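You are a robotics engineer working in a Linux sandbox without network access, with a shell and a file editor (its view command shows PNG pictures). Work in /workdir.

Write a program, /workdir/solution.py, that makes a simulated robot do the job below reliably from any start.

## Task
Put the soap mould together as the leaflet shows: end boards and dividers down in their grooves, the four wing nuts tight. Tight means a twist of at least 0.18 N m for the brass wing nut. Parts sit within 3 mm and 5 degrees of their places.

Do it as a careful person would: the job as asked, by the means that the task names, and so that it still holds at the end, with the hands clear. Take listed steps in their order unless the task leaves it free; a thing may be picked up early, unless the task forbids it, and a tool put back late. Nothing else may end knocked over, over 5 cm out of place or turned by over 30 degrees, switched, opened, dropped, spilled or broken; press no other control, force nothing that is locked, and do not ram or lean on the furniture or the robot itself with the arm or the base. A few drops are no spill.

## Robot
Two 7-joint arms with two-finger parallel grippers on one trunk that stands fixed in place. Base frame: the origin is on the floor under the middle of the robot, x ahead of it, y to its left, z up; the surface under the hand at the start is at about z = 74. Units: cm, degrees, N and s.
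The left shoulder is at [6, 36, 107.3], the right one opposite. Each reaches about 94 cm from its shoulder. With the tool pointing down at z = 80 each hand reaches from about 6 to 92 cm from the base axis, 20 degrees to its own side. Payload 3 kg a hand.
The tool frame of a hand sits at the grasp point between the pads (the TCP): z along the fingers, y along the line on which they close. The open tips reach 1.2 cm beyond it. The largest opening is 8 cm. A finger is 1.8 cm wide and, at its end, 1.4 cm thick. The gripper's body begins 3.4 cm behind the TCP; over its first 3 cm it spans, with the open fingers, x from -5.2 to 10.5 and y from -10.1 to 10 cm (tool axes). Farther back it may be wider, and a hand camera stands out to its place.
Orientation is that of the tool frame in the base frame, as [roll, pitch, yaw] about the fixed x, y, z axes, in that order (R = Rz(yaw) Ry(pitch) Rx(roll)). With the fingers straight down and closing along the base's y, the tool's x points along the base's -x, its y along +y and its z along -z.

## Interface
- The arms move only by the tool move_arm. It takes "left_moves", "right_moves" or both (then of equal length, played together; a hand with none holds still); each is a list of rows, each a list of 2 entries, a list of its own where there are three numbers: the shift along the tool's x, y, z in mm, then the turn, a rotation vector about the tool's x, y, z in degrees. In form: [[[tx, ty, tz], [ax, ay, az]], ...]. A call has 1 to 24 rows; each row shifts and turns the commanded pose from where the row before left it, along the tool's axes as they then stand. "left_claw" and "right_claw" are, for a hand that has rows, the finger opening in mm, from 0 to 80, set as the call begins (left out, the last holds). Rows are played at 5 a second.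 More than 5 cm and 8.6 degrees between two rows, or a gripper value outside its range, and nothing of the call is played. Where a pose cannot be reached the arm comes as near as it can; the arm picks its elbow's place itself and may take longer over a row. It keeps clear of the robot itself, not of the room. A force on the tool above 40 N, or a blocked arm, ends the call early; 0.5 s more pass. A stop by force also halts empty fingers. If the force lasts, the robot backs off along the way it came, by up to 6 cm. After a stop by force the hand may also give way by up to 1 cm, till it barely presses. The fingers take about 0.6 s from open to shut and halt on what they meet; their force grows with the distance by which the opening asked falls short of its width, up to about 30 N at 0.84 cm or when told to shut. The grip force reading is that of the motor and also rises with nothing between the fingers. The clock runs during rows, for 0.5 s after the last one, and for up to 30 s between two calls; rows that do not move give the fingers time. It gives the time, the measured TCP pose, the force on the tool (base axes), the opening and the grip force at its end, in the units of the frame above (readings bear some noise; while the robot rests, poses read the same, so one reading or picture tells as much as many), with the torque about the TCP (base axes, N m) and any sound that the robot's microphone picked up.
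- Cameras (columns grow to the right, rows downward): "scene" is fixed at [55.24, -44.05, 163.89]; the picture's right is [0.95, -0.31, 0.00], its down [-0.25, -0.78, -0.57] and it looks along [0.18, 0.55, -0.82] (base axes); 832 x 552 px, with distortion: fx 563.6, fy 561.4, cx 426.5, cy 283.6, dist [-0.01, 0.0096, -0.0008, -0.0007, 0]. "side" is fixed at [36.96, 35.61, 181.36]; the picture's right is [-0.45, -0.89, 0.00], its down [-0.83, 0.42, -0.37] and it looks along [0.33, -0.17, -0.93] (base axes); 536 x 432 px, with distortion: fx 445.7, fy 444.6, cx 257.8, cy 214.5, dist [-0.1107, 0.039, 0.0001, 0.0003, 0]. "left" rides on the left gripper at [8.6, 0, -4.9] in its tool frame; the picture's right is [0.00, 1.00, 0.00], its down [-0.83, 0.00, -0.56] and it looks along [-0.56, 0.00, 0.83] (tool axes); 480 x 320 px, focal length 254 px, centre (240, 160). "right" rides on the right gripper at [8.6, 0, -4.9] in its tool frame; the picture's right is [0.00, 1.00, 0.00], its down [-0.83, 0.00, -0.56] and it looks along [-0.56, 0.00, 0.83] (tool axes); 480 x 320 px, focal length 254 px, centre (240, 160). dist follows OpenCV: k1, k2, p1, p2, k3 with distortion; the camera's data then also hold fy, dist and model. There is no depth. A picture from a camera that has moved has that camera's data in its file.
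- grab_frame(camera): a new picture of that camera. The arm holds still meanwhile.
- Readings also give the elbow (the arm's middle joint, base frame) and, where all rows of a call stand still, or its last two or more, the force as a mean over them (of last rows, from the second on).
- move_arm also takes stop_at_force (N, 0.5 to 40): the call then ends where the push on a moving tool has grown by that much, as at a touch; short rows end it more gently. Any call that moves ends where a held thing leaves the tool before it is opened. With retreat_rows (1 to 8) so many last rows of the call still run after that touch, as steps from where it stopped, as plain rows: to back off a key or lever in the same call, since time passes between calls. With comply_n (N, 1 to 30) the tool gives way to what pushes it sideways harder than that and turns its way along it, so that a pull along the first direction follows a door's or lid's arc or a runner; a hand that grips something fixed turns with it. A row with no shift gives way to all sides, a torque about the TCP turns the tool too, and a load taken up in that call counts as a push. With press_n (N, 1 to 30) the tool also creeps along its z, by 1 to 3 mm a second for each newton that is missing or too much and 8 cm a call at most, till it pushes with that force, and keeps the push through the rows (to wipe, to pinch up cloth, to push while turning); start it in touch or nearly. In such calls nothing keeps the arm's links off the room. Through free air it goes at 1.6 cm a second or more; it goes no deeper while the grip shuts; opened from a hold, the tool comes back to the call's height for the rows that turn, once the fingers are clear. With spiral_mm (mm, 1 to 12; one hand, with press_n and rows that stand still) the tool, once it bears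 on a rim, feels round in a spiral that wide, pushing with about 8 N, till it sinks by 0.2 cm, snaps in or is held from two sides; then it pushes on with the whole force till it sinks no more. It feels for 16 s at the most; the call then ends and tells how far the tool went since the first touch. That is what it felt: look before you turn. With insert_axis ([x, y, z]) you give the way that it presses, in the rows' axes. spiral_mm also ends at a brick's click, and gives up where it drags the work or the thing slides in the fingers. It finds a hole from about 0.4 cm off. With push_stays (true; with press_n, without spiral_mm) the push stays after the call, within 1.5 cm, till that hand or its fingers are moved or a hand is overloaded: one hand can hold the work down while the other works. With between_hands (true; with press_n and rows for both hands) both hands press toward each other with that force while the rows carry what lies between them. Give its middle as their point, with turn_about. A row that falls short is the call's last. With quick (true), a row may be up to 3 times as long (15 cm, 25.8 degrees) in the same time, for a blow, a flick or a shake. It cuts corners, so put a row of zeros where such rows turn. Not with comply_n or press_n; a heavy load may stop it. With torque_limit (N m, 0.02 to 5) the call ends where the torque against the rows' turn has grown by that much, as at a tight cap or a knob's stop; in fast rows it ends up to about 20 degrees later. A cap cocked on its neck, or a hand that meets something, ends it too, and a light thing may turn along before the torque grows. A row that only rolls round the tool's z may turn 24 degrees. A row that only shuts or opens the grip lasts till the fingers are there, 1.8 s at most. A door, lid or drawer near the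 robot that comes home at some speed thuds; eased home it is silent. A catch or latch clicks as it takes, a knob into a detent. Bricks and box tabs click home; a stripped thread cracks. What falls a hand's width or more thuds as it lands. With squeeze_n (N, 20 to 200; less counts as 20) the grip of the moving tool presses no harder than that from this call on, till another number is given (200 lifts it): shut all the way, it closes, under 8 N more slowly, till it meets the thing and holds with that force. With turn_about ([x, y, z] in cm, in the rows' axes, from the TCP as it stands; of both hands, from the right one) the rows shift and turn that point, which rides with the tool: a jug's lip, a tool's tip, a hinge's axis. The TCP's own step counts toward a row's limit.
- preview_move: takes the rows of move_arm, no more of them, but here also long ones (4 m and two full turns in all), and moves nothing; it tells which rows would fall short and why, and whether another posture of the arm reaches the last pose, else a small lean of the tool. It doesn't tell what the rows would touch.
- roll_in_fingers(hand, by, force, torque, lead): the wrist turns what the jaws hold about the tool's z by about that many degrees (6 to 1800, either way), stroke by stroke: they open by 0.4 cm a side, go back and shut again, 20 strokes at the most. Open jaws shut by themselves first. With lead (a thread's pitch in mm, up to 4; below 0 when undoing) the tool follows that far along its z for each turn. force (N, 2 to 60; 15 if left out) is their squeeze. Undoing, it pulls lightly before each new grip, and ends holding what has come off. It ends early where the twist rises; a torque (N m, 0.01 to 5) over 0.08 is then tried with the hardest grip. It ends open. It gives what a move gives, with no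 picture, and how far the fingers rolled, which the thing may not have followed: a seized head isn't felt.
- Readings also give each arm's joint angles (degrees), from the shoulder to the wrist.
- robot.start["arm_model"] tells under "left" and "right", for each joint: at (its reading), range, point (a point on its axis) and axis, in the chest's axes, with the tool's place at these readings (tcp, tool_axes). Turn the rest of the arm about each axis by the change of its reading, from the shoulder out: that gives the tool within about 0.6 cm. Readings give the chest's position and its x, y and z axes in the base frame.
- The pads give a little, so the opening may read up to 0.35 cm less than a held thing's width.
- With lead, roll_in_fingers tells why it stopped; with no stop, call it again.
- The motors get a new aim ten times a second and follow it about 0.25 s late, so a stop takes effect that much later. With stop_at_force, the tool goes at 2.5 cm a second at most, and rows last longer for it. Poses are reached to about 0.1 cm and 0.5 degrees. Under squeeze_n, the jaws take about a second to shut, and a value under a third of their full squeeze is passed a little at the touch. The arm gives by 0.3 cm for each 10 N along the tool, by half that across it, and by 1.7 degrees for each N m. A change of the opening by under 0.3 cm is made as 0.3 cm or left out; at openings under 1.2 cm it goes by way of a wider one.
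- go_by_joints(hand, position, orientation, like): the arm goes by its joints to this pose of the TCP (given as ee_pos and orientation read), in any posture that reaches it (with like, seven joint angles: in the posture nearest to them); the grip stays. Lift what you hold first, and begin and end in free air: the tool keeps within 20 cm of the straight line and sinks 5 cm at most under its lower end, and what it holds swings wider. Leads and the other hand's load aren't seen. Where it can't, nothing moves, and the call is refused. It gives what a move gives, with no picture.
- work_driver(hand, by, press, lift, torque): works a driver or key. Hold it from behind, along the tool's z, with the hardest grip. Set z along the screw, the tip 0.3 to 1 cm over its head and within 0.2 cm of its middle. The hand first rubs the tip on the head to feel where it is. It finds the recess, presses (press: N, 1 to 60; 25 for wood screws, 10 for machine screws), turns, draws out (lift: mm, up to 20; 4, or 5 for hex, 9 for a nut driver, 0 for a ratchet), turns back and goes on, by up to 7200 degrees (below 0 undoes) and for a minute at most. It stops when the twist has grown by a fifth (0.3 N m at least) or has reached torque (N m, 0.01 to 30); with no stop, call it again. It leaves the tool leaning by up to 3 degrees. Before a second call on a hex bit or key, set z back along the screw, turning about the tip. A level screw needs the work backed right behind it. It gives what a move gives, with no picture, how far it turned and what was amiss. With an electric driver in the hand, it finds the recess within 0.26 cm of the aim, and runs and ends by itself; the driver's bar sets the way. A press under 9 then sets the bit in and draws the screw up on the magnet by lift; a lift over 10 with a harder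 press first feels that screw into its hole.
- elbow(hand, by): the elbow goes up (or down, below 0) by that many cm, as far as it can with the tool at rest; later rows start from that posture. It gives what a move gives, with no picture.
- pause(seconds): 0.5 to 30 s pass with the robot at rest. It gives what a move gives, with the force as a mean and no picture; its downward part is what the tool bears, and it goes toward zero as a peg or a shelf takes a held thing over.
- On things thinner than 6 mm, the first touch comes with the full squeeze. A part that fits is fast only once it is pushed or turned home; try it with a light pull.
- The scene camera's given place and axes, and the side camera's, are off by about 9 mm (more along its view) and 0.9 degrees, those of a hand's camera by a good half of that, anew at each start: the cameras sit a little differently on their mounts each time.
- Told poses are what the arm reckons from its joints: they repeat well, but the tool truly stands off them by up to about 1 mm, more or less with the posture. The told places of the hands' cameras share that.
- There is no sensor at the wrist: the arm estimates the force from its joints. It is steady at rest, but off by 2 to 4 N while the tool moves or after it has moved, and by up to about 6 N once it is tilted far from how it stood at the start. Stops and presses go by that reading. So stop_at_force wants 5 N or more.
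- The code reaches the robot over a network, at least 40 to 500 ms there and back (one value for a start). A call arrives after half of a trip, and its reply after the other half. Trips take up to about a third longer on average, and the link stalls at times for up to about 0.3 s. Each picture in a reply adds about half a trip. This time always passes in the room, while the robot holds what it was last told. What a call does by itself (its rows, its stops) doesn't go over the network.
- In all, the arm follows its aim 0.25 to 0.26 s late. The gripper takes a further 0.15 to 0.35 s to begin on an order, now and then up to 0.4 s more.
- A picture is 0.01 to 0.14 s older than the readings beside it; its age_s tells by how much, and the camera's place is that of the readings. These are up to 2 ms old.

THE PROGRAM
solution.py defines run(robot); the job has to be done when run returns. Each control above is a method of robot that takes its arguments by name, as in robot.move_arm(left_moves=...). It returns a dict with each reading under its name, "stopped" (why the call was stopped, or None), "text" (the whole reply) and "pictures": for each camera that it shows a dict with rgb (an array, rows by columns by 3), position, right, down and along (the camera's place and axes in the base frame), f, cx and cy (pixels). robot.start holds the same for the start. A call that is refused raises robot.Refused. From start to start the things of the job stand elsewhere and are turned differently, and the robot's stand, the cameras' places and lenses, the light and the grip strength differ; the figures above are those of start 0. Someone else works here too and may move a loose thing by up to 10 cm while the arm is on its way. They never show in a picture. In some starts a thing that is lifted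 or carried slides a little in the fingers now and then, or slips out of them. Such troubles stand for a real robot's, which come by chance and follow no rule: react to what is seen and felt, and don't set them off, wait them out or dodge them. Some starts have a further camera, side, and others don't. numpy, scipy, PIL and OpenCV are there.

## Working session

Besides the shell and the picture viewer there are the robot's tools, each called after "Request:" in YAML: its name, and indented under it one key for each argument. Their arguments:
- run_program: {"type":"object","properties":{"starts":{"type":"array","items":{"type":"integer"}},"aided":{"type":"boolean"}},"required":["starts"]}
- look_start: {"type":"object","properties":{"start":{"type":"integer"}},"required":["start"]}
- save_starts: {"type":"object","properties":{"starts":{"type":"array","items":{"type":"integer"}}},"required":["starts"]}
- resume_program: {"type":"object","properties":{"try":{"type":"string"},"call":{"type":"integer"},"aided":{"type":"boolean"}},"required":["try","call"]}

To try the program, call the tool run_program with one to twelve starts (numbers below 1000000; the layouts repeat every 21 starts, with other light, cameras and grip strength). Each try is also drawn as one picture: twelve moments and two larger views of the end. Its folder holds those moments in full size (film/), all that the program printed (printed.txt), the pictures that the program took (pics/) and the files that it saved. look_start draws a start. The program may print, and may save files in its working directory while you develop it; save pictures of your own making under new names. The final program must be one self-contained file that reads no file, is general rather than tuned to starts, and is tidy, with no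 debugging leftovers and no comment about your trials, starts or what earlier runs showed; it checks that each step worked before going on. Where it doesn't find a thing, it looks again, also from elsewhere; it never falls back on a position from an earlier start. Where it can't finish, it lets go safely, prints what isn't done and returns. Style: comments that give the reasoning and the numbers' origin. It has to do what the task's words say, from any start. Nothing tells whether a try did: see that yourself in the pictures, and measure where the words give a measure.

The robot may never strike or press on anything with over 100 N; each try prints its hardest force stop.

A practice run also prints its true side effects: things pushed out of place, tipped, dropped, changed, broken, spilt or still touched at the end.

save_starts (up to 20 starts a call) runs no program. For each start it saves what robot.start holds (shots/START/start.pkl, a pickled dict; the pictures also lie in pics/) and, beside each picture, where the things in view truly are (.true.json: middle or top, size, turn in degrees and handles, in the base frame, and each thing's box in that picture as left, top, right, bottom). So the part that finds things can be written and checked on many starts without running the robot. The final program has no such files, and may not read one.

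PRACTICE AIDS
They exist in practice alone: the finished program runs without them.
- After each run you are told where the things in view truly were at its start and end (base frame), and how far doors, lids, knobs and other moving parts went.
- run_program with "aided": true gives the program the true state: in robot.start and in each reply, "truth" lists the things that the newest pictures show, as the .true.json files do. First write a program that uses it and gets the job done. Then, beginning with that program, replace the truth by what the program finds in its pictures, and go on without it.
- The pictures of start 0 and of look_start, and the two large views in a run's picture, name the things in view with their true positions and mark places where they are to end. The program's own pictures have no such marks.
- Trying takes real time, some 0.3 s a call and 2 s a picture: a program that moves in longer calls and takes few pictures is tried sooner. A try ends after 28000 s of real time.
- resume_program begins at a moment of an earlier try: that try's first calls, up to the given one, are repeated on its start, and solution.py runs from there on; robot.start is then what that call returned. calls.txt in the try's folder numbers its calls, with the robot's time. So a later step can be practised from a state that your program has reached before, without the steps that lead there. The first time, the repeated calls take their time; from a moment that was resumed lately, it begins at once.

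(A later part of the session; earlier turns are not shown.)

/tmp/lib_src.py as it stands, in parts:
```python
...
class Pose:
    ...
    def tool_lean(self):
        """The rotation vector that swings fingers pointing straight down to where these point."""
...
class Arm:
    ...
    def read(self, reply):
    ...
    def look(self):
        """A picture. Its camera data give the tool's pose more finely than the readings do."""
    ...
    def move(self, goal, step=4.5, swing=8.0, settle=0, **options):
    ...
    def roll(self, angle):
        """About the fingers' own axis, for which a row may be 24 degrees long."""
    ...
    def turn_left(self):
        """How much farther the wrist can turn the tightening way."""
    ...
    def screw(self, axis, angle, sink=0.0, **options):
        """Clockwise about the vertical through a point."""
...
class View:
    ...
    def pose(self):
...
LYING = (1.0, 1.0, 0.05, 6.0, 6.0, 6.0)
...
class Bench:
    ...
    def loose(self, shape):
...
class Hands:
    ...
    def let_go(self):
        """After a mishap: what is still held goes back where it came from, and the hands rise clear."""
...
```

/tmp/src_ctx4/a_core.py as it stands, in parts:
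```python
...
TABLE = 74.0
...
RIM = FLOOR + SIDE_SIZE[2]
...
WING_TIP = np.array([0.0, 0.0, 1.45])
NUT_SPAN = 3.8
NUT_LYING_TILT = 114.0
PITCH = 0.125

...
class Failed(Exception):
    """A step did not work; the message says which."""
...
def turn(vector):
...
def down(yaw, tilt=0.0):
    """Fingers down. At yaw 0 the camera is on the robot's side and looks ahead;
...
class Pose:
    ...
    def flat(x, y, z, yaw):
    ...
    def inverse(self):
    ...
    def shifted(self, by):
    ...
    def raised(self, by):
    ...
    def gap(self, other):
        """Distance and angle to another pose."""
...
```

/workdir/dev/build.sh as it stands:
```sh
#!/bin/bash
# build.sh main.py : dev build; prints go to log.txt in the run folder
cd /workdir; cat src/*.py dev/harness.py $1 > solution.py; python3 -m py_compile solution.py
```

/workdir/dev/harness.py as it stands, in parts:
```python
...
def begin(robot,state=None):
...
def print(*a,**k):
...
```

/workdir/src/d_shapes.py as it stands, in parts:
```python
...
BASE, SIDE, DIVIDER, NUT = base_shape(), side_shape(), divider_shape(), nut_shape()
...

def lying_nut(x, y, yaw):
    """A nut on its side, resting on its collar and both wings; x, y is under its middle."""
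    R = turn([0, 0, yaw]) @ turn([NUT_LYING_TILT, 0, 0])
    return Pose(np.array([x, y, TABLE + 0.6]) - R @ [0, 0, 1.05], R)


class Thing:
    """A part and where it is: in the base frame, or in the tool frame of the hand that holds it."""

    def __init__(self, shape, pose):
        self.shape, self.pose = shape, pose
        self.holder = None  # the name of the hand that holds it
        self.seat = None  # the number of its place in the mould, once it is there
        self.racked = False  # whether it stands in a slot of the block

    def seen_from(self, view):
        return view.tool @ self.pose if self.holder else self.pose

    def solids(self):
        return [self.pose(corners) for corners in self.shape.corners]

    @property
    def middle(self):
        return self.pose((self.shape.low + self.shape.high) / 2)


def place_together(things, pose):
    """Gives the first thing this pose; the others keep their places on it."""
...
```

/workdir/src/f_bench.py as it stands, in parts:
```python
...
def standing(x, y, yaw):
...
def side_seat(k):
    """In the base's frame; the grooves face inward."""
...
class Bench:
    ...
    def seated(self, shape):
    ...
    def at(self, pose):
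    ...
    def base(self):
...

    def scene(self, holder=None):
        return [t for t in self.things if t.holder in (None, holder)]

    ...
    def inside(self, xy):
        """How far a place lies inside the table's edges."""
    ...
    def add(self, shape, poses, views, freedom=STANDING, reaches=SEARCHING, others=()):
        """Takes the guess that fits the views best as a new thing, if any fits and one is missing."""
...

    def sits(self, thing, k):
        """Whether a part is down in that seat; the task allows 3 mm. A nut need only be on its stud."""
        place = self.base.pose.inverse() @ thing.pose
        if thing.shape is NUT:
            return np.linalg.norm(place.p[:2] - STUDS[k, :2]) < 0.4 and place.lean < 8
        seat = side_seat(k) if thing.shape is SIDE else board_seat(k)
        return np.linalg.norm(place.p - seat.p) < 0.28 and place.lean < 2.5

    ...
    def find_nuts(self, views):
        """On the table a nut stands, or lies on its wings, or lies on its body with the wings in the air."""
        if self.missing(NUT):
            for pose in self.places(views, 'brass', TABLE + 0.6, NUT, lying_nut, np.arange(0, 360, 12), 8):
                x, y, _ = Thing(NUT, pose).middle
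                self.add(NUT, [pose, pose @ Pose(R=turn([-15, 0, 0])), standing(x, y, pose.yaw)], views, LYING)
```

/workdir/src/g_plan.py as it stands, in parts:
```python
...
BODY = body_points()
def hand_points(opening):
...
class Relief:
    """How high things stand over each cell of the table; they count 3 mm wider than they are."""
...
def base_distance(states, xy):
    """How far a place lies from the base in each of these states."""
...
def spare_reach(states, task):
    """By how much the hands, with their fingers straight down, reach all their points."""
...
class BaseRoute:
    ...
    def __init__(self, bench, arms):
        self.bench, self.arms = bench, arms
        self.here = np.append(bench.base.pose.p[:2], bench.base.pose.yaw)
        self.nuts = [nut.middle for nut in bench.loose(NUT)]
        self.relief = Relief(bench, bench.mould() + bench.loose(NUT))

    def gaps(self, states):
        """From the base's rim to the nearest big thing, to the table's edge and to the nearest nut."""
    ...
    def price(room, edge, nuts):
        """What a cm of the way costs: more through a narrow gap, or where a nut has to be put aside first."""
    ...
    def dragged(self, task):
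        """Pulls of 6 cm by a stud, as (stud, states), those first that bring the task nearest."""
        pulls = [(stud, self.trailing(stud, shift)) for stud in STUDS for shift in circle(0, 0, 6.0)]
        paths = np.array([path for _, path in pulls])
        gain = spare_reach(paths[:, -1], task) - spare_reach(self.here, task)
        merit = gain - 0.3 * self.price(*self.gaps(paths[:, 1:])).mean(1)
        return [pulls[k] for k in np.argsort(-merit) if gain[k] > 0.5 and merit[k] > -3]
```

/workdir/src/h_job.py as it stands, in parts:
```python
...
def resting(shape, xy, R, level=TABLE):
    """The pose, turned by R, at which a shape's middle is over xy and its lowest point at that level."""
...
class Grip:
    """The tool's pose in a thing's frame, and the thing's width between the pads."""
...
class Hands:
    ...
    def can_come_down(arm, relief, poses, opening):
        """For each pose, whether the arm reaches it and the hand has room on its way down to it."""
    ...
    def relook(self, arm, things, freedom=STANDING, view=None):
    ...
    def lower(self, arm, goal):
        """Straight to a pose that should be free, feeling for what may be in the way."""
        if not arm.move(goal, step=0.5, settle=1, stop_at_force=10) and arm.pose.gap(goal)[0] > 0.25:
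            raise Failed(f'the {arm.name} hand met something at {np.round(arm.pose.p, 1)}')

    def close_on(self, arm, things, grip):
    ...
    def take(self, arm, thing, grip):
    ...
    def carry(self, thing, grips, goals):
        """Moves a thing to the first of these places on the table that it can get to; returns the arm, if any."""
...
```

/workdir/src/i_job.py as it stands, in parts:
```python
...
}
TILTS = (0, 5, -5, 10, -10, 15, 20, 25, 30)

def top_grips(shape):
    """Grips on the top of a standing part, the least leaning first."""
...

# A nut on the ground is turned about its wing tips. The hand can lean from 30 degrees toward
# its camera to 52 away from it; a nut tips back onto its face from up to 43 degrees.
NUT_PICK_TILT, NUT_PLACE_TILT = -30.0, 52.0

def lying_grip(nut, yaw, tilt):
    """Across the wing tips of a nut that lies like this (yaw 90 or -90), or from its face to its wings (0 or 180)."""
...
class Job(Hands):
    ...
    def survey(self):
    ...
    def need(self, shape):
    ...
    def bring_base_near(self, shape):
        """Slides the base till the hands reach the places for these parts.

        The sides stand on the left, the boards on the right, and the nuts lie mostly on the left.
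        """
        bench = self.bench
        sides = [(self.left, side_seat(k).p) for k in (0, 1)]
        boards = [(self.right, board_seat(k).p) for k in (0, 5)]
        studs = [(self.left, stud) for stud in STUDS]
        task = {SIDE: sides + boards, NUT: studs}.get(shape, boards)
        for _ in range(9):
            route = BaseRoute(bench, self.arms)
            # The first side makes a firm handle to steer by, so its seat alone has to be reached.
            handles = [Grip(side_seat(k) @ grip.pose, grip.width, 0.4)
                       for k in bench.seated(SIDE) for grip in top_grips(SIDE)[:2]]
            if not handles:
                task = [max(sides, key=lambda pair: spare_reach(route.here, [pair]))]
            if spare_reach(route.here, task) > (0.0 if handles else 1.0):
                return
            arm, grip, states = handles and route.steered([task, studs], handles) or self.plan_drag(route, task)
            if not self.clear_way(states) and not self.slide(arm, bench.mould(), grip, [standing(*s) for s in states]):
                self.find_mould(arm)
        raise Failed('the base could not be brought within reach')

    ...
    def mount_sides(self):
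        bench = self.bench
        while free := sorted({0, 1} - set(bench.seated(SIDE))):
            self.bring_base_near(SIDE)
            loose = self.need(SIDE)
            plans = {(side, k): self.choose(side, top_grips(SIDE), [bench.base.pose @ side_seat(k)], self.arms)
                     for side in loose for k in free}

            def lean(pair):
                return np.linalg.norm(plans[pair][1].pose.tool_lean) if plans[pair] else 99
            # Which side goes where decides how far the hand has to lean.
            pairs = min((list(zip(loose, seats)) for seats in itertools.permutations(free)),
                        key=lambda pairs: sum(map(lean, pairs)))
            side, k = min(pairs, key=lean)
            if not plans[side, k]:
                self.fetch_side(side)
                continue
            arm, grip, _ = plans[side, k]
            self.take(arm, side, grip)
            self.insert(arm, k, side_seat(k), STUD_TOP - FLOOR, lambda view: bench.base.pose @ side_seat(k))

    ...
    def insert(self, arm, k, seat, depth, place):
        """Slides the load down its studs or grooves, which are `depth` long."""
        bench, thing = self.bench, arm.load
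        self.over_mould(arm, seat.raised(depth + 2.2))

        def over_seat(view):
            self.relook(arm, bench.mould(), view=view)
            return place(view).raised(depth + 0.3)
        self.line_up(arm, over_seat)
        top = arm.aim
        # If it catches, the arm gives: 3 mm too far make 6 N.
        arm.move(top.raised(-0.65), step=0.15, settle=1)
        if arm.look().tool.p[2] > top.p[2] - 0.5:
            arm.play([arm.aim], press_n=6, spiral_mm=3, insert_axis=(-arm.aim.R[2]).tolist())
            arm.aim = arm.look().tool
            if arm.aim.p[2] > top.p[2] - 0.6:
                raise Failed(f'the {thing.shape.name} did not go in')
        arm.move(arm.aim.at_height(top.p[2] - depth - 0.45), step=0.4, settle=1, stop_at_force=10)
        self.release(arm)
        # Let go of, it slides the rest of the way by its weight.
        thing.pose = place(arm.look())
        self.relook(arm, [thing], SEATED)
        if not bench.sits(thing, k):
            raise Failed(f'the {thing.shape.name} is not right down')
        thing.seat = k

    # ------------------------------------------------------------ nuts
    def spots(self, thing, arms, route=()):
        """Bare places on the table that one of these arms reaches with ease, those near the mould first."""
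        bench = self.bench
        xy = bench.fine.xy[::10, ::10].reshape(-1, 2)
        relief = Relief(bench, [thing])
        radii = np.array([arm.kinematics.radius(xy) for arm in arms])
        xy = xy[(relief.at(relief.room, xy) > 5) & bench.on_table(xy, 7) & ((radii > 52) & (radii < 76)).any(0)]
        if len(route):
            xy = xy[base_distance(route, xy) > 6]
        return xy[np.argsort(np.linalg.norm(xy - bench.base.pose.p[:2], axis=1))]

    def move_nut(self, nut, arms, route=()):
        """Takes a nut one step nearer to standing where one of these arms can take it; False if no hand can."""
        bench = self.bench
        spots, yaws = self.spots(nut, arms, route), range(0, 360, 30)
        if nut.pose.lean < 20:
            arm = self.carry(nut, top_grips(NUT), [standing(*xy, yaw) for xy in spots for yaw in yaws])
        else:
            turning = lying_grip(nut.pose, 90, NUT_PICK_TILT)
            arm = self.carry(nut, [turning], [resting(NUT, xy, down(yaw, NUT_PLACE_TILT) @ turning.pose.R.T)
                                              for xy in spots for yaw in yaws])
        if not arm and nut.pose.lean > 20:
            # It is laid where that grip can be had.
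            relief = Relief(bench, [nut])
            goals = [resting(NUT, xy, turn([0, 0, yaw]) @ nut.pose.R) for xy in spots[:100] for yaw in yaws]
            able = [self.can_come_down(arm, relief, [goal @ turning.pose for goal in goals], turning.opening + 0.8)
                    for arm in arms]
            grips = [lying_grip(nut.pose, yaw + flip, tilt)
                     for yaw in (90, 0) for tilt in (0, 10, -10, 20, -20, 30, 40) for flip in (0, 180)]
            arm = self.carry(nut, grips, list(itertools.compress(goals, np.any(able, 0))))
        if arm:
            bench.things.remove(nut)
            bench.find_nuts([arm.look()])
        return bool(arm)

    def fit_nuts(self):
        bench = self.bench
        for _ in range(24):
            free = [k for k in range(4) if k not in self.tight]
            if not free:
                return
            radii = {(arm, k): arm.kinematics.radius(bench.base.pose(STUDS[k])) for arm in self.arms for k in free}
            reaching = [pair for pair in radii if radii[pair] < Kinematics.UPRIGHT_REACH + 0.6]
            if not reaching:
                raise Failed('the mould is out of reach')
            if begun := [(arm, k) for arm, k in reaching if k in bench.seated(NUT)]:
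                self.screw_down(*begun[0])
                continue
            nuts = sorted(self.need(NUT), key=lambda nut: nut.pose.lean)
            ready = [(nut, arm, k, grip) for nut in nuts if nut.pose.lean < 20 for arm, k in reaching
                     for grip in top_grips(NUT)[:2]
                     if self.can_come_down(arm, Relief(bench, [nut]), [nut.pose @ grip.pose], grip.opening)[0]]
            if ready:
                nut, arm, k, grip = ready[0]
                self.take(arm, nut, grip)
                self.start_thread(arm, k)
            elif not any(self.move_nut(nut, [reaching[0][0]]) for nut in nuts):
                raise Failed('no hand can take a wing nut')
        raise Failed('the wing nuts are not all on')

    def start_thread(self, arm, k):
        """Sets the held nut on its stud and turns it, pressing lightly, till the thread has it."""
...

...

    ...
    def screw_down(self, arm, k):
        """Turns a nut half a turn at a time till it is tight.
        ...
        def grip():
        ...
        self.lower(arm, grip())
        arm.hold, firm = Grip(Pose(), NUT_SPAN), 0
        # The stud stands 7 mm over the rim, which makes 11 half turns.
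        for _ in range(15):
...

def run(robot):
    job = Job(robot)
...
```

```bash
cd /workdir && dev/lg 031_start0 394 470 150 | tail -52; grep -h "STOP" runs/031_start0/log.txt | grep screw | head -2 | cut -c1-330; sed -n 1,40p runs/031_start0/printed.txt | cut -c1-200; ls runs/031_start0 | grep -v "^v_\|^fit_"
```

```text
425 t668.6 l grip<screw_down n5 p[75.41 2.74 82.65] e[-0.05 0.01 0.15] F[-1.1 0.7 -0.6] Tz0.05 o1.4
426 t673.8 l screw<screw_down n23 p[75.42 2.74 82.6] e[-0.04 0.01 0.1] F[-0.7 1.2 -1.2] Tz0.04 o1.4
 twist -0.010000000000000002 180.10104720100696 True
427 t675.6 l grip<screw_down n4 p[75.42 2.73 82.6] e[-0.04 -0. 0.1] F[-0.9 0.8 -1.4] Tz0.09 o5.0
428 t677.9 l roll<screw_down n9 p[75.4 2.75 82.64] e[-0.06 0.02 0.14] F[-2.1 0.3 -0.9] Tz-0.02 o5.0
429 t680.3 l grip<screw_down n5 p[75.41 2.75 82.64] e[-0.05 0.02 0.14] F[-1.7 0.1 -0.9] Tz-0.02 o1.38
430 t686.7 l screw<screw_down n23 p[75.39 2.71 82.59] e[-0.07 -0.02 0.09] F[-0.5 0.6 -1.6] Tz0.12 o1.38
 twist 0.13999999999999999 180.199476400294 True
431 t689.6 l grip<screw_down n4 p[75.41 2.71 82.61] e[-0.05 -0.02 0.11] F[-1.3 -0.5 -1.4] Tz0.12 o5.0
432 t692.0 l roll<screw_down n9 p[75.44 2.75 82.65] e[-0.02 0.02 0.15] F[-1.8 1.2 -0.8] Tz0.05 o5.0
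433 t694.5 l grip<screw_down n5 p[75.42 2.75 82.64] e[-0.04 0.02 0.14] F[-3.3 1.4 0.1] Tz0.04 o1.38
434 t700.0 l screw<screw_down n23 p[75.42 2.69 82.71] e[-0.04 -0.04 0.21] F[-2.3 0.4 -1.4] Tz0.02 o1.3 STOP row 23 (left hand): the torque grew by the
 twist -0.02 178.60000000000002 False
435 t701.8 l grip<screw_down n4 p[75.42 2.69 82.71] e[0. 0. 0.] F[-2.2 0.8 -2.] Tz-0.06 o5.0
436 t704.2 l roll<screw_down n9 p[75.39 2.67 82.68] e[-0.03 -0.02 -0.03] F[-0.9 -0.1 -0.6] Tz-0.01 o5.0
437 t706.8 l grip<screw_down n5 p[75.41 2.68 82.68] e[-0.01 -0.01 -0.03] F[-0.5 -0.2 -0.7] Tz0.18 o1.3
438 t707.9 l screw<screw_down n23 p[75.41 2.69 82.7] e[-0.01 0. -0.01] F[-0.8 0.5 -1.5] Tz0.08 o1.27 STOP row 3 (left hand): the torque grew by the am
 twist -0.09999999999999999 8.6999127334931 False
439 t709.6 l grip<screw_down n4 p[75.41 2.69 82.7] e[0. 0. 0.] F[-1.7 0.8 -1.6] Tz0.12 o4.97
440 t710.6 l roll<screw_down n2 p[75.41 2.7 82.7] e[0. 0.01 0.] F[-1.7 0.7 -1.5] Tz0.06 o4.97
441 t712.8 l grip<screw_down n5 p[75.41 2.69 82.7] e[0. 0. 0.] F[-1.6 0.7 -1.5] Tz0.12 o1.27
442 t713.8 l screw<screw_down n23 p[75.41 2.69 82.73] e[0. 0. 0.03] F[-1.9 -0.3 -2.9] Tz0.12 o1.27 STOP row 2 (left hand): the torque grew by the amou
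 twist 0.0 4.000000000000021 False
443 t715.5 l grip<screw_down n4 p[75.41 2.69 82.72] e[0. 0. -0.01] F[-2. -0.4 -3.2] Tz0.03 o4.97
444 t716.5 l roll<screw_down n2 p[75.41 2.69 82.72] e[0. 0. -0.01] F[-1.9 -0.3 -3.1] Tz0.05 o4.97
445 t718.7 l grip<screw_down n5 p[75.41 2.69 82.72] e[0. 0. -0.01] F[-1.6 -0.5 -3.1] Tz0.05 o1.27
446 t719.6 l screw<screw_down n23 p[75.42 2.69 82.75] e[0.01 0. 0.02] F[-0.9 -0.3 -1.8] Tz0.03 o1.27 STOP row 2 (left hand): the torque grew by the am
 twist -0.020000000000000004 3.3998254668532653 False
447 t721.4 l grip<screw_down n4 p[75.41 2.69 82.75] e[-0.01 0. 0.] F[-1.9 -0.7 -1.8] Tz-0.01 o4.97
448 t722.4 l roll<screw_down n2 p[75.41 2.69 82.75] e[-0.01 0. 0.] F[-1.8 -0.7 -1.9] Tz0.02 o4.97
449 t724.6 l grip<screw_down n5 p[75.41 2.69 82.74] e[-0.01 0. -0.01] F[-2.4 -0.6 -1.2] Tz0.03 o1.27
450 t725.5 l screw<screw_down n23 p[75.43 2.71 82.77] e[0.01 0.02 0.02] F[-1.7 0.8 -2.4] Tz0.16 o1.27 STOP row 2 (left hand): the torque grew by the a
 twist 0.13 3.200174533146729 False
451 t727.3 l grip<screw_down n4 p[75.43 2.71 82.77] e[0. 0. 0.] F[-2. 1. -2.4] Tz0.03 o4.97
452 t728.3 l roll<screw_down n2 p[75.43 2.72 82.77] e[0. 0.01 0.] F[-2. 1. -2.3] Tz0.05 o4.97
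453 t730.6 l grip<screw_down n5 p[75.43 2.71 82.76] e[0. 0. -0.01] F[-2.2 0.9 -2.2] Tz0.06 o1.27
454 t731.6 l screw<screw_down n23 p[75.42 2.71 82.78] e[-0.01 0. 0.01] F[-3. 0.2 -2.6] Tz0.21 o1.27 STOP row 2 (left hand): the torque grew by the amo
 twist 0.15 2.1999999999999886 False
455 t733.4 l grip<screw_down n4 p[75.42 2.71 82.78] e[0. 0. 0.] F[-2.8 -0.4 -2.9] Tz0.03 o4.97
456 t734.3 l roll<screw_down n2 p[75.42 2.71 82.78] e[0. 0. 0.] F[-2.7 -0.5 -2.9] Tz0.04 o4.97
457 t736.3 l grip<screw_down n5 p[75.42 2.71 82.78] e[0. 0. 0.] F[-2.3 -0.5 -2.9] Tz0.17 o1.27
458 t737.3 l screw<screw_down n23 p[75.42 2.71 82.79] e[0. 0. 0.01] F[-1.1 2.2 -0.5] Tz0.25 o1.27 STOP row 2 (left hand): the torque grew by the amoun
 twist 0.07999999999999999 2.4000000000000092 False
459 t739.1 l grip<screw_down n4 p[75.42 2.7 82.8] e[0. -0.01 0.01] F[-1. 1.9 -0.5] Tz0.07 o4.97
460 t740.0 l roll<screw_down n2 p[75.42 2.7 82.79] e[0. -0.01 0.] F[-1. 1.9 -0.5] Tz0.04 o4.97
461 t741.4 l m<screw_down n4 p[75.43 2.82 89.69] e[0.01 0.11 -0.1] F[-2.6 -0.9 -0.8] Tz0.1 o4.97
 fit wing nut share 0.95 [75.46 2.68 81.06] r[-0.05 -0.13 55.74] d[0.01 -0.06 0.06] [0. -0.14 10.54]
Looking again: the wing nut did not come tight.
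== let_go 462 t=741.4 []
464 t742.6 l m<let_go n2 p[75.46 2.76 91.85] e[0.01 -0.02 0.05] F[-2.3 0.6 -1.4] Tz0.01 o4.97
== survey 465 t=742.6 []
466 t746.1 l park<use n14 p[62.11 55.94 99.96] e[0.11 -0.06 -0.04] F[-3.2 -1.8 -1.4] Tz0.03 o4.97
434 t700.0 l screw<screw_down n23 p[75.42  2.69 82.71] e[-0.04 -0.04  0.21] F[-2.3  0.4 -1.4] Tz0.02 o1.3 q[25,58,1,64,-1,58,-100] STOP stopped in row 23 (left hand): the torque grew by the amount asked; th
438 t707.9 l screw<screw_down n23 p[75.41  2.69 82.7 ] e[-0.01  0.   -0.01] F[-0.8  0.5 -1.5] Tz0.08 o1.27 q[41,62,-25,63,25,61,61] STOP stopped in row 3 (left hand): the torque grew by the amount asked; the
Looking again: the base is not where it was. (53)
Looking again: the divider is not right down. (256)
Looking again: the left arm did not get to [74.2 18.3 77.3]: stopped in row 4 (left hand): the held thing left the tool; the commanded pose is now the measured one. (302)
Looking again: the wing nut did not come tight. (462)
Looking again: the fingers missed the wing nut. (542)
Looking again: no hand can take a wing nut. (637)
Looking again: no hand can take a wing nut. (676)
Looking again: no hand can take a wing nut. (715)
Looking again: no hand can take a wing nut. (753)
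Looking again: no hand can take a wing nut. (791)
Not done: 3 wing nut(s) not tight. (795)
calls.txt
film
film.png
log.txt
pics
printed.txt
solution.py
state_131.pkl
state_171.pkl
state_259.pkl
state_295.pkl
state_306.pkl
state_343.pkl
state_465.pkl
state_501.pkl
state_546.pkl
state_56.pkl
state_582.pkl
state_640.pkl
state_676.pkl
state_678.pkl
state_715.pkl
state_717.pkl
state_753.pkl
state_755.pkl
state_791.pkl
state_92.pkl
survey_295.pkl
survey_343.pkl
survey_38.pkl
survey_501.pkl
survey_582.pkl
survey_676.pkl
survey_715.pkl
survey_753.pkl
survey_791.pkl
survey_92.pkl
```

```bash
cd /workdir && python3 - <<'E'
s=open('src/i_job.py').read()
a=s.index("    # ------------------------------------------------------------ nuts"); b=s.index("    def start_thread(self")
s=s[:a]+'''    # ------------------------------------------------------------ nuts
    def spots(self, thing, arm, route=None):
        """Bare places on the table that this arm reaches with ease, off the base's route; the best first."""
        bench = self.bench
        xy = bench.fine.xy[::10, ::10].reshape(-1, 2)
        relief, radius = Relief(bench, [thing]), arm.kinematics.radius(xy)
        route = np.array([bench.state]) if route is None else route
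        distance = base_distance(route[:, None], xy).min(0)
        able = (relief.at(relief.room, xy) > 5) & (bench.inside(xy) > 7) & (radius > 52) & (radius < 75) & (distance > 6)
        # The hand's body reaches 11 cm to either side, so nearer to the mould it may have no room.
        return xy[able][np.argsort(np.maximum(distance, 120 - 9 * distance)[able])]

    def move_nut(self, nut, route=None):
        """Takes a nut one step nearer to standing where the left hand can take it; False if no hand can."""
        bench, relief = self.bench, Relief(self.bench, [nut])
        places = list(itertools.product(self.spots(nut, self.left, route)[:150], range(0, 360, 30)))
        if nut.pose.lean < 20:
            arm = self.carry(nut, top_grips(NUT), [standing(*xy, yaw) for xy, yaw in places])
        else:
            # Only pads that face the wing tips can stand it up.
            turning = lying_grip(nut.pose, 90, NUT_PICK_TILT)
            arm = self.carry(nut, [turning], [resting(NUT, xy, down(yaw, NUT_PLACE_TILT) @ turning.pose.R.T).raised(NUT_DROP)
                                              for xy, yaw in places])
        if not arm and nut.pose.lean > 20 and places:
            # So it is first laid where that grip can be had.
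            goals = [Pose.flat(*xy, nut.middle[2], yaw) @ nut.pose.shifted(-nut.middle) for xy, yaw in places]
            able = self.can_come_down(self.left, relief, [goal @ turning.pose for goal in goals], turning.opening + 0.8)
            grips = [lying_grip(nut.pose, yaw + flip, tilt)
                     for yaw in (90, 0) for tilt in (0, 10, -10, 20, -20, 30, 40) for flip in (0, 180)]
            arm = self.carry(nut, grips, list(itertools.compress(goals, able)))
        if arm:
            bench.things.remove(nut)
            bench.find_nuts([arm.look()])
        return bool(arm)

    def fit_nuts(self):
        bench, arm = self.bench, self.left
        for _ in range(24):
            free = [k for k in range(4) if k not in self.tight]
            if not free:
                return
            self.bring_base_near(NUT)
            if begun := [k for k in free if k in bench.seated(NUT)]:
                self.screw_down(arm, begun[0])
                continue
            nuts = sorted(self.need(NUT), key=lambda nut: nut.pose.lean)
            ready = [(nut, grip) for nut in nuts if nut.pose.lean < 20 for grip in top_grips(NUT)[:2]
                     if self.can_come_down(arm, Relief(bench, [nut]), [nut.pose @ grip.pose], grip.opening)[0]]
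            if ready:
                self.take(arm, *ready[0])
                self.start_thread(arm, free[0])
            elif not any(self.move_nut(nut) for nut in nuts):
                raise Failed('no hand can take a wing nut')
        raise Failed('the wing nuts are not all on')

'''+s[b:]
a=s.index("        arm.hold, firm = Grip(Pose(), NUT_SPAN), 0"); b=s.index("def run(robot):")
s=s[:a]+'''        arm.hold, twist = Grip(Pose(), NUT_SPAN), 0.0
        # The stud stands 7 mm over the rim, which makes 11 half turns.
        for _ in range(15):
            if not 0.2 < arm.grip(0, rows=5) < 1.9:
                raise Failed('the fingers missed the wing nut')
            slack = arm.torque[2]
            # While the hand turns, the reading wavers by 0.3 N m.
            free = arm.screw(arm.aim.p, min(180, arm.turn_left()), torque_limit=0.42)
            # A stop lets go of the twist. It is built up again, 0.1 N m a step, to a
            # safe margin over the 0.18 asked for; at 0.9 the mould would turn on the table.
            for _ in range(0 if free else 8):
                if arm.torque[2] - slack > 0.45 or arm.turn_left() < 0:
                    break
                arm.screw(arm.aim.p, 6)
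            # What the reading loses as the fingers open is the twist that the nut bore.
            twist = arm.torque[2]
            arm.grip(NUT_SPAN + 1.2)
            twist -= arm.torque[2]
            print('    twist', twist, free)
            if not free and twist > 0.3:
                break
            # Under load the wings lag 15 degrees behind the pads.
            arm.roll(-15 * (not free) - 180 * (arm.turn_left() < 110))
        arm.hold = None
        arm.move(arm.aim.raised(7), step=2.0)
        nut.pose = Pose.flat(*nut.pose.p[:2], RIM, arm.aim.tool_yaw + 15)
        self.relook(arm, [nut], (0.2, 0.2, 0.3, 0.5, 0.5, 15.0))
        if twist <= 0.3 or nut.pose.p[2] > RIM + 0.3:
            raise Failed('the wing nut did not come tight')
        self.tight.add(k)


'''+s[b:]
s=s.replace('''# A nut on the ground is turned about its wing tips. The hand can lean from 30 degrees toward
# its camera to 52 away from it; a nut tips back onto its face from up to 43 degrees.
NUT_PICK_TILT, NUT_PLACE_TILT = -30.0, 52.0''','''# A lying nut is stood up by turning it about its wing tips. So near the table the hand can lean from
# 34 degrees toward its camera to 56 away from it. That leaves 24 of the nut's 114 degrees, and
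# from up to 35 it tips onto its face by itself. The hand keeps it 3 mm over the table at that lean.
NUT_PICK_TILT, NUT_PLACE_TILT, NUT_DROP = -34.0, 56.0, 0.35''')
s=s.replace('''            side, k = min(pairs, key=lean)
''','''            side, k = min(pairs, key=lambda pair: (lean(pair), self.left.kinematics.radius(bench.base.pose(side_seat(pair[1]).p))))
''')
s=s.replace("route.here","bench.state")
s=s.replace('''        if not bench.sits(thing, k):
            raise Failed(f'the {thing.shape.name} is not right down')''','''        # One picture tells the height to 3 mm only; the last survey measures it from all sides.
        if not bench.sits(thing, k, 0.6):
            raise Failed(f'the {thing.shape.name} is not right down')''')
s=s.replace("TILTS = (0, 5, -5, 10, -10, 15, 20, 25, 30)","TILTS = (0, 5, -5, 10, -10, 15, 20, 25, 30, 35, 40)")
open('src/i_job.py','w').write(s)

s=open('src/g_plan.py').read()
s=s.replace("        self.here = np.append(bench.base.pose.p[:2], bench.base.pose.yaw)\n","        self.here = bench.state\n")
s=s.replace('''        merit = gain - 0.3 * self.price(*self.gaps(paths[:, 1:])).mean(1)
''','''        # A far stud wants a leaning hand.
        lean = [max(0, -max(spare_reach(self.here, [(arm, stud)]) for arm in self.arms)) for stud, _ in pulls]
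        merit = gain - 0.3 * self.price(*self.gaps(paths[:, 1:])).mean(1) - 0.2 * np.array(lean)
''').replace("merit[k] > -3]","merit[k] > -6]")
open('src/g_plan.py','w').write(s)

s=open('src/f_bench.py').read()
s=s.replace('''    def scene(self, holder=None):''','''    @property
    def state(self):
        """The base's x, y and yaw."""
        return np.append(self.base.pose.p[:2], self.base.pose.yaw)

    def scene(self, holder=None):''')
s=s.replace("def sits(self, thing, k):","def sits(self, thing, k, within=0.28):").replace("seat.p) < 0.28 and place.lean < 2.5","seat.p) < within and place.lean < 2.5")
s=s.replace('''                self.add(NUT, [pose, pose @ Pose(R=turn([-15, 0, 0])), standing(x, y, pose.yaw)], views, LYING)''','''                self.add(NUT, [pose, lying_nut(x, y, pose.yaw, NUT_ON_BODY), standing(x, y, pose.yaw)], views, LYING)''')
open('src/f_bench.py','w').write(s)

s=open('src/d_shapes.py').read()
old=s[s.index("def lying_nut("):s.index("class Thing:")]
s=s.replace(old,'''def lying_nut(x, y, yaw, rest=NUT_ON_WINGS):
    """A nut on its side; x, y is under its middle."""
    lean, height = rest
    R = turn([0, 0, yaw]) @ turn([lean, 0, 0])
    return Pose(np.array([x, y, TABLE + height]) - R @ [0, 0, 1.05], R)


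''')
open('src/d_shapes.py','w').write(s)
s=open('src/a_core.py').read()
s=s.replace("NUT_LYING_TILT = 114.0\n","# The two ways in which it lies: the lean of its axis and the height of its middle.\nNUT_ON_WINGS, NUT_ON_BODY = (114.0, 0.6), (92.0, 0.7)\n")
open('src/a_core.py','w').write(s)

s=open('src/h_job.py').read()
s=s.replace('''        if not arm.move(goal, step=0.5, settle=1, stop_at_force=10) and arm.pose.gap(goal)[0] > 0.25:
''','''        arm.move(goal, step=0.5, settle=1, stop_at_force=10)
        if arm.pose.gap(goal)[0] > 0.3:
''')
open('src/h_job.py','w').write(s)
E
grep -n "NUT_LYING_TILT" src/*.py dev/*.py
dev/py <<'E'
n=lying_nut(70,30,20)
for pick,place,drop in ((-34,56,.35),(-33,56,.35),(-34,57,.4),(-34,56,.3)):
  for rest in (NUT_ON_WINGS,NUT_ON_BODY):
    n=lying_nut(70,30,20,rest)
    g=lying_grip(n,90,pick); P=n@g.pose
    goal=resting(NUT,np.array([70,30]),down(0,place)@g.pose.R.T).raised(drop); Q=goal@g.pose
    pts=hand_points(g.opening)
    print(pick,place,drop,'pick z',P.p[2].round(2),'low',P(BODY)[:,2].min().round(2),'tip in tool',P.inverse()(n(WING_TIP)),'place z',Q.p[2].round(2),'low body',Q(BODY)[:,2].min().round(2),'fingers',Q(pts[:-len(BODY)])[:,2].min().round(2),'lean',goal.lean.round(1))
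E
```

```text
-34 56 0.35 pick z 75.62 low 74.06 tip in tool [0.6   0.    1.021] place z 76.07 low body 74.06 fingers 74.63 lean 24.0
-34 56 0.35 pick z 75.62 low 74.06 tip in tool [0.6   0.    0.721] place z 75.73 low body 73.72 fingers 74.29 lean 2.0
-33 56 0.35 pick z 75.62 low 74.25 tip in tool [0.6   0.    1.019] place z 76.07 low body 74.06 fingers 74.63 lean 25.0
-33 56 0.35 pick z 75.62 low 74.25 tip in tool [0.6   0.    0.722] place z 75.75 low body 73.73 fingers 74.3 lean 3.0
-34 57 0.4 pick z 75.62 low 74.06 tip in tool [0.6   0.    1.021] place z 76.1 low body 73.97 fingers 74.66 lean 23.0
-34 57 0.4 pick z 75.62 low 74.06 tip in tool [0.6   0.    0.721] place z 75.75 low body 73.62 fingers 74.32 lean 1.0
-34 56 0.3 pick z 75.62 low 74.06 tip in tool [0.6   0.    1.021] place z 76.02 low body 74.01 fingers 74.58 lean 24.0
-34 56 0.3 pick z 75.62 low 74.06 tip in tool [0.6   0.    0.721] place z 75.68 low body 73.67 fingers 74.24 lean 2.0
```

```bash
cd /workdir && python3 - <<'E'
s=open('src/i_job.py').read()
old=s[s.index("            arm = self.carry(nut, [turning], [resting("):s.index("        if not arm and nut.pose.lean > 20 and places:")]
s=s.replace(old,'''            tilt = min(NUT_PLACE_TILT, NUT_PICK_TILT + nut.pose.lean - 10)
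            stood = resting(NUT, np.zeros(2), down(0, tilt) @ turning.pose.R.T)
            stood = stood.raised(max(0.1, TABLE + 0.05 - (stood @ turning.pose)(BODY)[:, 2].min()))
            arm = self.carry(nut, [turning], [Pose.flat(*xy, 0, yaw) @ stood for xy, yaw in places])
''')
s=s.replace('''by itself. The hand keeps it 3 mm over the table at that lean.
NUT_PICK_TILT, NUT_PLACE_TILT, NUT_DROP = -34.0, 56.0, 0.35''','''by itself.
NUT_PICK_TILT, NUT_PLACE_TILT = -34.0, 56.0''')
open('src/i_job.py','w').write(s)
E
cat > dev/x5.py <<'E'
def run(robot):
    job=begin(robot)
    for attempt in range(3):
        try:
            job.survey(); job.mount_sides()
            print('! mould',job.bench.state)
            for _ in range(12):
                nuts=[n for n in job.bench.loose(NUT) if n.pose.lean>20]
                if not nuts: break
                for n in nuts:
                    before=job.bench.loose(NUT); lean=n.pose.lean
                    if job.move_nut(n):
                        print('!',round(lean),round(job.left.aim.tool_lean@job.left.aim.tool_lean)**.5//1,'->',[round(x.pose.lean) for x in job.bench.loose(NUT) if x not in before]); break
                else: print('! stuck'); break
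            break
        except Failed as e: print('! failed',e); job.let_go()
        except Exception: print(traceback.format_exc()[-600:]); break
E
dev/build.sh dev/x5.py
```

```text
(no output)
```

Request:
run_program:
  starts: [3,8,18,6]

```text
start 3: the program ran to its end; ended at 249 s after 154 calls; force stops 0; side effects: none; picture: runs/032_start3/film.png
truly, at the start (base frame, cm): mould base middle [77.4, -6.5, 77.8], turned 27.0 degrees; mould side middle [72.4, 26.5, 76.6], turned 3.0 degrees; mould side middle [74.1, 34.0, 76.6], turned -8.0 degrees; end board middle [79.4, -25.3, 77.4], turned -121.0 degrees; mould divider middle [77.4, -28.7, 78.3], turned -121.0 degrees; mould divider middle [75.3, -32.1, 78.3], turned -121.0 degrees; mould divider middle [73.3, -35.6, 78.3], turned -121.0 degrees; mould divider middle [71.2, -39.0, 78.3], turned -121.0 degrees; end board middle [69.2, -42.4, 77.4], turned -121.0 degrees; brass wing nut middle [91.8, 27.0, 74.6], turned 160.0 degrees; brass wing nut middle [89.3, 14.8, 74.6], turned 136.0 degrees; brass wing nut middle [78.4, 11.8, 74.6], turned -46.0 degrees; brass wing nut middle [68.9, 10.3, 74.6], turned -98.0 degrees; slotted block middle [74.3, -33.9, 75.2], turned -121.0 degrees
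truly, at the end (base frame, cm): mould base middle [63.9, 4.2, 77.8], turned -87.0 degrees; mould side middle [59.2, 3.9, 78.4], turned -87.0 degrees; mould side middle [68.6, 4.5, 78.4], turned 93.0 degrees; end board middle [79.4, -25.3, 77.4], turned -121.0 degrees; mould divider middle [77.4, -28.7, 78.3], turned -121.0 degrees; mould divider middle [75.3, -32.1, 78.3], turned -121.0 degrees; mould divider middle [73.3, -35.6, 78.3], turned -121.0 degrees; mould divider middle [71.2, -39.0, 78.3], turned -121.0 degrees; end board middle [69.2, -42.4, 77.4], turned -121.0 degrees; brass wing nut middle [91.8, 27.0, 74.6], turned 160.0 degrees; brass wing nut middle [89.3, 14.8, 74.6], turned 136.0 degrees; brass wing nut middle [78.4, 11.8, 74.6], turned -46.0 degrees; brass wing nut middle [80.1, 27.2, 75.0], turned -4.0 degrees; slotted block middle [74.3, -33.9, 75.2], turned -121.0 degrees; curing soap middle [121.0, 32.0, 77.3], turned -88.0 degrees
! mould [ 64.01   4.03 -86.79] (140)
! 115 56.0 -> [2] (154)
! stuck (154)

start 8: the program ran to its end; ended at 375 s after 250 calls; force stops 0; side effects: none; picture: runs/032_start8/film.png
truly, at the start (base frame, cm): mould base middle [89.0, 12.7, 77.8], turned 94.0 degrees; mould side middle [76.3, 43.8, 76.6], turned 11.0 degrees; mould side middle [72.5, 57.9, 76.6], turned 8.0 degrees; end board middle [80.1, -16.6, 77.4], turned -84.0 degrees; mould divider middle [80.5, -20.5, 78.3], turned -84.0 degrees; mould divider middle [81.0, -24.5, 78.3], turned -84.0 degrees; mould divider middle [81.4, -28.5, 78.3], turned -84.0 degrees; mould divider middle [81.8, -32.5, 78.3], turned -84.0 degrees; end board middle [82.3, -36.4, 77.4], turned -84.0 degrees; brass wing nut middle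 [62.1, 16.7, 74.6], turned -58.0 degrees; brass wing nut middle [77.3, 34.9, 74.6], turned 149.0 degrees; brass wing nut middle [77.3, 51.3, 74.6], turned 8.0 degrees; brass wing nut middle [66.0, 23.4, 74.6], turned -3.0 degrees
truly, at the end (base frame, cm): mould base middle [61.8, 4.7, 77.8], turned 89.0 degrees; mould side middle [66.4, 4.4, 83.4], turned 90.0 degrees; mould side middle [57.1, 4.7, 78.4], turned -91.0 degrees; end board middle [80.1, -16.6, 77.4], turned -84.0 degrees; mould divider middle [80.5, -20.5, 78.3], turned -84.0 degrees; mould divider middle [81.0, -24.5, 78.3], turned -84.0 degrees; mould divider middle [81.4, -28.5, 78.3], turned -84.0 degrees; mould divider middle [81.8, -32.5, 78.3], turned -84.0 degrees; end board middle [82.3, -36.4, 77.4], turned -84.0 degrees; brass wing nut middle [69.9, 50.1, 74.6], turned -178.0 degrees; brass wing nut middle [75.9, 58.0, 74.6], turned -179.0 degrees; brass wing nut middle [77.3, 51.3, 74.6], turned 8.0 degrees; brass wing nut middle [61.8, 52.1, 74.6], turned -124.0 degrees; slotted block middle [81.2, -26.5, 75.2], turned -84.0 degrees
! failed the side is not where it was (171)
! failed a side was not found (209)
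! failed a side was not found (248)

start 18: the program ran to its end; ended at 479 s after 254 calls; force stops 0; side effects: none; picture: runs/032_start18/film.png
truly, at the start (base frame, cm): mould base middle [70.5, 8.5, 77.8], turned -172.0 degrees; mould side middle [71.2, 51.9, 76.6], turned -5.0 degrees; mould side middle [82.2, 67.1, 76.6], turned -134.0 degrees; end board middle [81.9, -8.3, 77.4], turned -80.0 degrees; mould divider middle [82.6, -12.2, 78.3], turned -80.0 degrees; mould divider middle [83.3, -16.2, 78.3], turned -80.0 degrees; mould divider middle [84.0, -20.1, 78.3], turned -80.0 degrees; mould divider middle [84.7, -24.0, 78.3], turned -80.0 degrees; end board middle [85.4, -28.0, 77.4], turned -80.0 degrees; brass wing nut middle [82.4, 36.6, 74.6], turned 174.0 degrees; brass wing nut middle [56.7, 41.5, 74.6], turned -81.0 degrees; brass wing nut middle [72.3, 21.1, 74.6], turned 66.0 degrees; brass wing nut middle [66.2, 26.7, 74.6], turned 162.0 degrees; slotted block middle [83.6, -18.1, 75.2], turned -80.0 degrees
truly, at the end (base frame, cm): mould base middle [62.1, 4.5, 77.8], turned -95.0 degrees; mould side middle [57.5, 4.9, 78.4], turned -95.0 degrees; mould side middle [66.8, 4.1, 78.4], turned 85.0 degrees; end board middle [81.9, -8.3, 77.4], turned -80.0 degrees; mould divider middle [82.6, -12.2, 78.3], turned -80.0 degrees; mould divider middle [83.3, -16.2, 78.3], turned -80.0 degrees; mould divider middle [84.0, -20.1, 78.3], turned -80.0 degrees; mould divider middle [84.7, -24.0, 78.3], turned -80.0 degrees; end board middle [85.4, -28.0, 77.4], turned -80.0 degrees; brass wing nut middle [76.2, 37.2, 75.0], turned -5.0 degrees; brass wing nut middle [61.0, 33.0, 75.0], turned -34.0 degrees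; brass wing nut middle [77.8, 28.5, 75.0], turned 10.0 degrees; brass wing nut middle [68.9, 32.9, 75.0], turned -30.0 degrees; leaflet middle [100.2, 23.9, 87.3], turned -90.0 degrees; curing soap middle [116.0, 52.0, 77.3], turned -88.0 degrees
! mould [62.23  4.54 85.18] (119)
! 114 1.0 -> [123] (133)
! failed the left arm did not get to [79.5 25.1 78.1]: stopped in row 20 (left hand): the arm was blocked; the commanded pose is now the measured one (140)
! mould [62.16  4.51 84.97] (182)
! 116 55.0 -> [1] (196)
! 118 56.0 -> [2] (211)
! 116 56.0 -> [4] (226)
! 117 0.0 -> [115] (240)
! 115 56.0 -> [13] (254)

start 6: the program ran to its end; ended at 344 s after 223 calls; force stops 0; side effects: none; picture: runs/032_start6/film.png
truly, at the start (base frame, cm): mould base middle [85.4, 9.0, 77.8], turned -4.0 degrees; mould side middle [82.1, 37.8, 76.6], turned -169.0 degrees; mould side middle [73.5, 52.5, 76.6], turned 180.0 degrees; end board middle [75.1, -12.6, 77.4], turned -67.0 degrees; mould divider middle [76.7, -16.3, 78.3], turned -67.0 degrees; mould divider middle [78.2, -20.0, 78.3], turned -67.0 degrees; mould divider middle [79.8, -23.6, 78.3], turned -67.0 degrees; mould divider middle [81.4, -27.3, 78.3], turned -67.0 degrees; end board middle [83.0, -31.0, 77.4], turned -67.0 degrees; brass wing nut middle [77.5, -4.7, 74.6], turned 23.0 degrees; brass wing nut middle [72.9, 26.1, 74.6], turned 92.0 degrees; brass wing nut middle [82.0, 62.1, 74.6], turned 65.0 degrees; brass wing nut middle [68.6, 46.3, 74.6], turned -47.0 degrees; slotted block middle [79.0, -21.8, 75.2], turned -67.0 degrees
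truly, at the end (base frame, cm): mould base middle [64.4, 5.3, 77.8], turned 92.0 degrees; mould side middle [69.0, 5.5, 78.4], turned 92.0 degrees; mould side middle [59.7, 5.1, 78.4], turned -88.0 degrees; end board middle [75.1, -12.6, 77.4], turned -67.0 degrees; mould divider middle [76.7, -16.3, 78.3], turned -67.0 degrees; mould divider middle [78.2, -20.0, 78.3], turned -67.0 degrees; mould divider middle [79.8, -23.6, 78.3], turned -67.0 degrees; mould divider middle [81.4, -27.3, 78.3], turned -67.0 degrees; end board middle [83.0, -31.0, 77.4], turned -67.0 degrees; brass wing nut middle [77.5, -4.7, 74.6], turned 23.0 degrees; brass wing nut middle [74.2, 35.0, 75.0], turned 4.0 degrees; brass wing nut middle [66.4, 34.9, 75.0], turned -27.0 degrees; brass wing nut middle [79.9, 28.7, 75.0], turned 3.0 degrees
! mould [ 64.33   5.35 -88.23] (125)
! 112 0.0 -> [121] (139)
! 118 10.0 -> [115] (152)
! 115 10.0 -> [115] (165)
! 121 56.0 -> [1] (180)
! 115 55.0 -> [3] (195)
! 115 0.0 -> [119] (209)
! 119 56.0 -> [2] (223)
! stuck (223)
```

```bash
cd /workdir; dev/lg 032_start8 150 172 190; echo; dev/lg 032_start18 133 142 200; grep "blocked" runs/032_start18/log.txt | head -1 | cut -c1-200
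```

```text
== take 150 t=235.7 ['left', 'side']
151 t239.1 l t<close_on n13 p[76.39 43.69 84.41] e[-0.03 0.04 -0.06] F[-0.4 0.4 -0.1] Tz0.02 o3.6
 fit side share 1.00 [76.34 43.74 73.96] r[0. 0. 10.91] d[-0.07 0.09 -0.01] [0. 0. 0.06]
153 t240.2 l m<close_on n1 p[76.36 43.74 82.4] e[0.02 -0. -0.06] F[-0.3 0. -1.2] Tz0.03 o3.6
154 t242.7 l m<lower n10 p[76.37 43.73 78.45] e[0.03 -0.01 -0.01] F[0.3 -0.7 -0.1] Tz0.0 o3.6
155 t244.9 l grip<close_on n6 p[76.37 43.73 78.46] e[0.02 -0.01 -0.01] F[0.3 -0.8 -0.1] Tz0.02 o2.4
== insert 156 t=244.9 ['left', 0]
157 t248.6 l t<over_mould n15 p[66.46 4.53 88.42] e[-0.01 -0.03 0.01] F[1. 0.7 -3.1] Tz0.08 o2.4
 fit base+1 share 0.97 [61.77 4.61 73.97] r[0. 0. 89.11] d[0. 0.02 -0.07] [0. 0. -0.1]
 fit side held share 0.95 [-0.01 -0.02 4.48] r[-0.17 -0.14 -179.88] d[0. -0.02 0.01] [-0.09 -0.02 0.12]
 fit base+1 share 0.97 [61.74 4.56 73.96] r[0. 0. 89.1] d[-0.03 -0.05 -0.01] [0. 0. -0.]
 line_up [0.14 0.04 2.1]
160 t249.9 l m<line_up n2 p[66.43 4.5 86.37] e[-0.02 -0.03 -0.03] F[-0.5 1.7 -3.4] Tz-0.01 o2.4
 fit side held share 0.95 [-0.01 -0.02 4.48] r[-0.17 -0.13 -179.9] d[0. -0.02 0.01] [-0.08 -0.02 0.1]
 fit base+1 share 0.92 [61.71 4.6 73.92] r[0. 0. 89.14] d[-0.03 0.04 -0.04] [0. 0. 0.04]
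 line_up [0.04 0.03 0.1]
162 t251.9 l m<insert n6 p[66.48 4.46 85.91] e[0.03 -0.06 0.17] F[-0.5 -1.1 0.] Tz0.1 o2.4
164 t255.1 l insert<g n1 p[66.48 4.24 85.25] e[0.03 -0.3 -0.49] F[1.8 0. -1.8] Tz0.02 o2.4 STOP row 1 (left hand): it sank and bears again, or is held from
166 t256.3 l m<insert n14 p[66.47 4.23 85.25] e[0.01 0.01 5.21] F[0.8 1. -3.2] Tz-0.03 o2.4 STOP row 3 (left hand): the force on the tool changed by as much
168 t257.9 l grip<release n4 p[66.45 4.22 85.24] e[-0.02 -0.01 -0.] F[0.7 1.1 -0.8] Tz-0.02 o3.6
169 t259.3 l m<release n4 p[66.43 4.29 92.24] e[-0.04 0.06 -0.] F[0.5 1.4 -2.2] Tz-0.03 o3.6
 fit side share 0.26 [65.95 4.74 75.52] r[-0.13 -0.09 89.98] d[-0.46 0.22 -0.2] [-0.03 -0.14 0.84]
! failed the side is not where it was
== let_go 171 t=259.3 []

== move_nut 133 t=231.9 ['wing nut']
== take 133 t=231.9 ['left', 'wing nut']
134 t236.4 l t<close_on n14 p[66.39 27.17 81.6] e[-0.03 0. -0.02] F[-1.4 0. 1.6] Tz0.17 o4.84
 fit wing nut share 0.91 [65.91 25.68 74.87] r[18.46 133.17 102.29] d[-0.1 -0.18 -0.22] [12.09 -6.04 1.34]
136 t237.9 l m<close_on n2 p[66.23 26.86 79.71] e[0.01 0.01 0.01] F[1.5 -0.1 2.] Tz0.01 o4.84
137 t240.5 l m<lower n9 p[66.24 26.88 75.71] e[0.02 0.03 0.01] F[0.7 -1.3 1.8] Tz0.29 o4.84
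138 t242.8 l grip<close_on n6 p[66.27 26.86 75.7] e[0.05 0.01 0.01] F[0. -0.6 0.2] Tz0.28 o3.72
140 t248.1 l t<put_down n20 p[79.51 25.28 78.04] e[-0.01 0.15 -0.05] F[0.5 -0.7 1.2] Tz0.02 o3.72 STOP row 20 (left hand): the arm was blocked; the commanded pose
! failed the left arm did not get to [79.5 25.1 78.1]: row 20 (left hand): the arm was blocked; the commanded pose is now the measured one
== let_go 140 t=248.1 []
142 t253.2 l t<let_go n20 p[66.16 26.85 78.22] e[-0.09 -0.01 0.04] F[-0.1 0.2 0.2] Tz0.12 o3.72
140 t248.1 l travel<put_down n20 p[79.51 25.28 78.04] e[-0.01  0.15 -0.05] F[ 0.5 -0.7  1.2] Tz0.02 o3.72 q[47,69,-41,81,-30,41,-66] STOP stopped in row 20 (left hand): the arm was blocked; the comman
```

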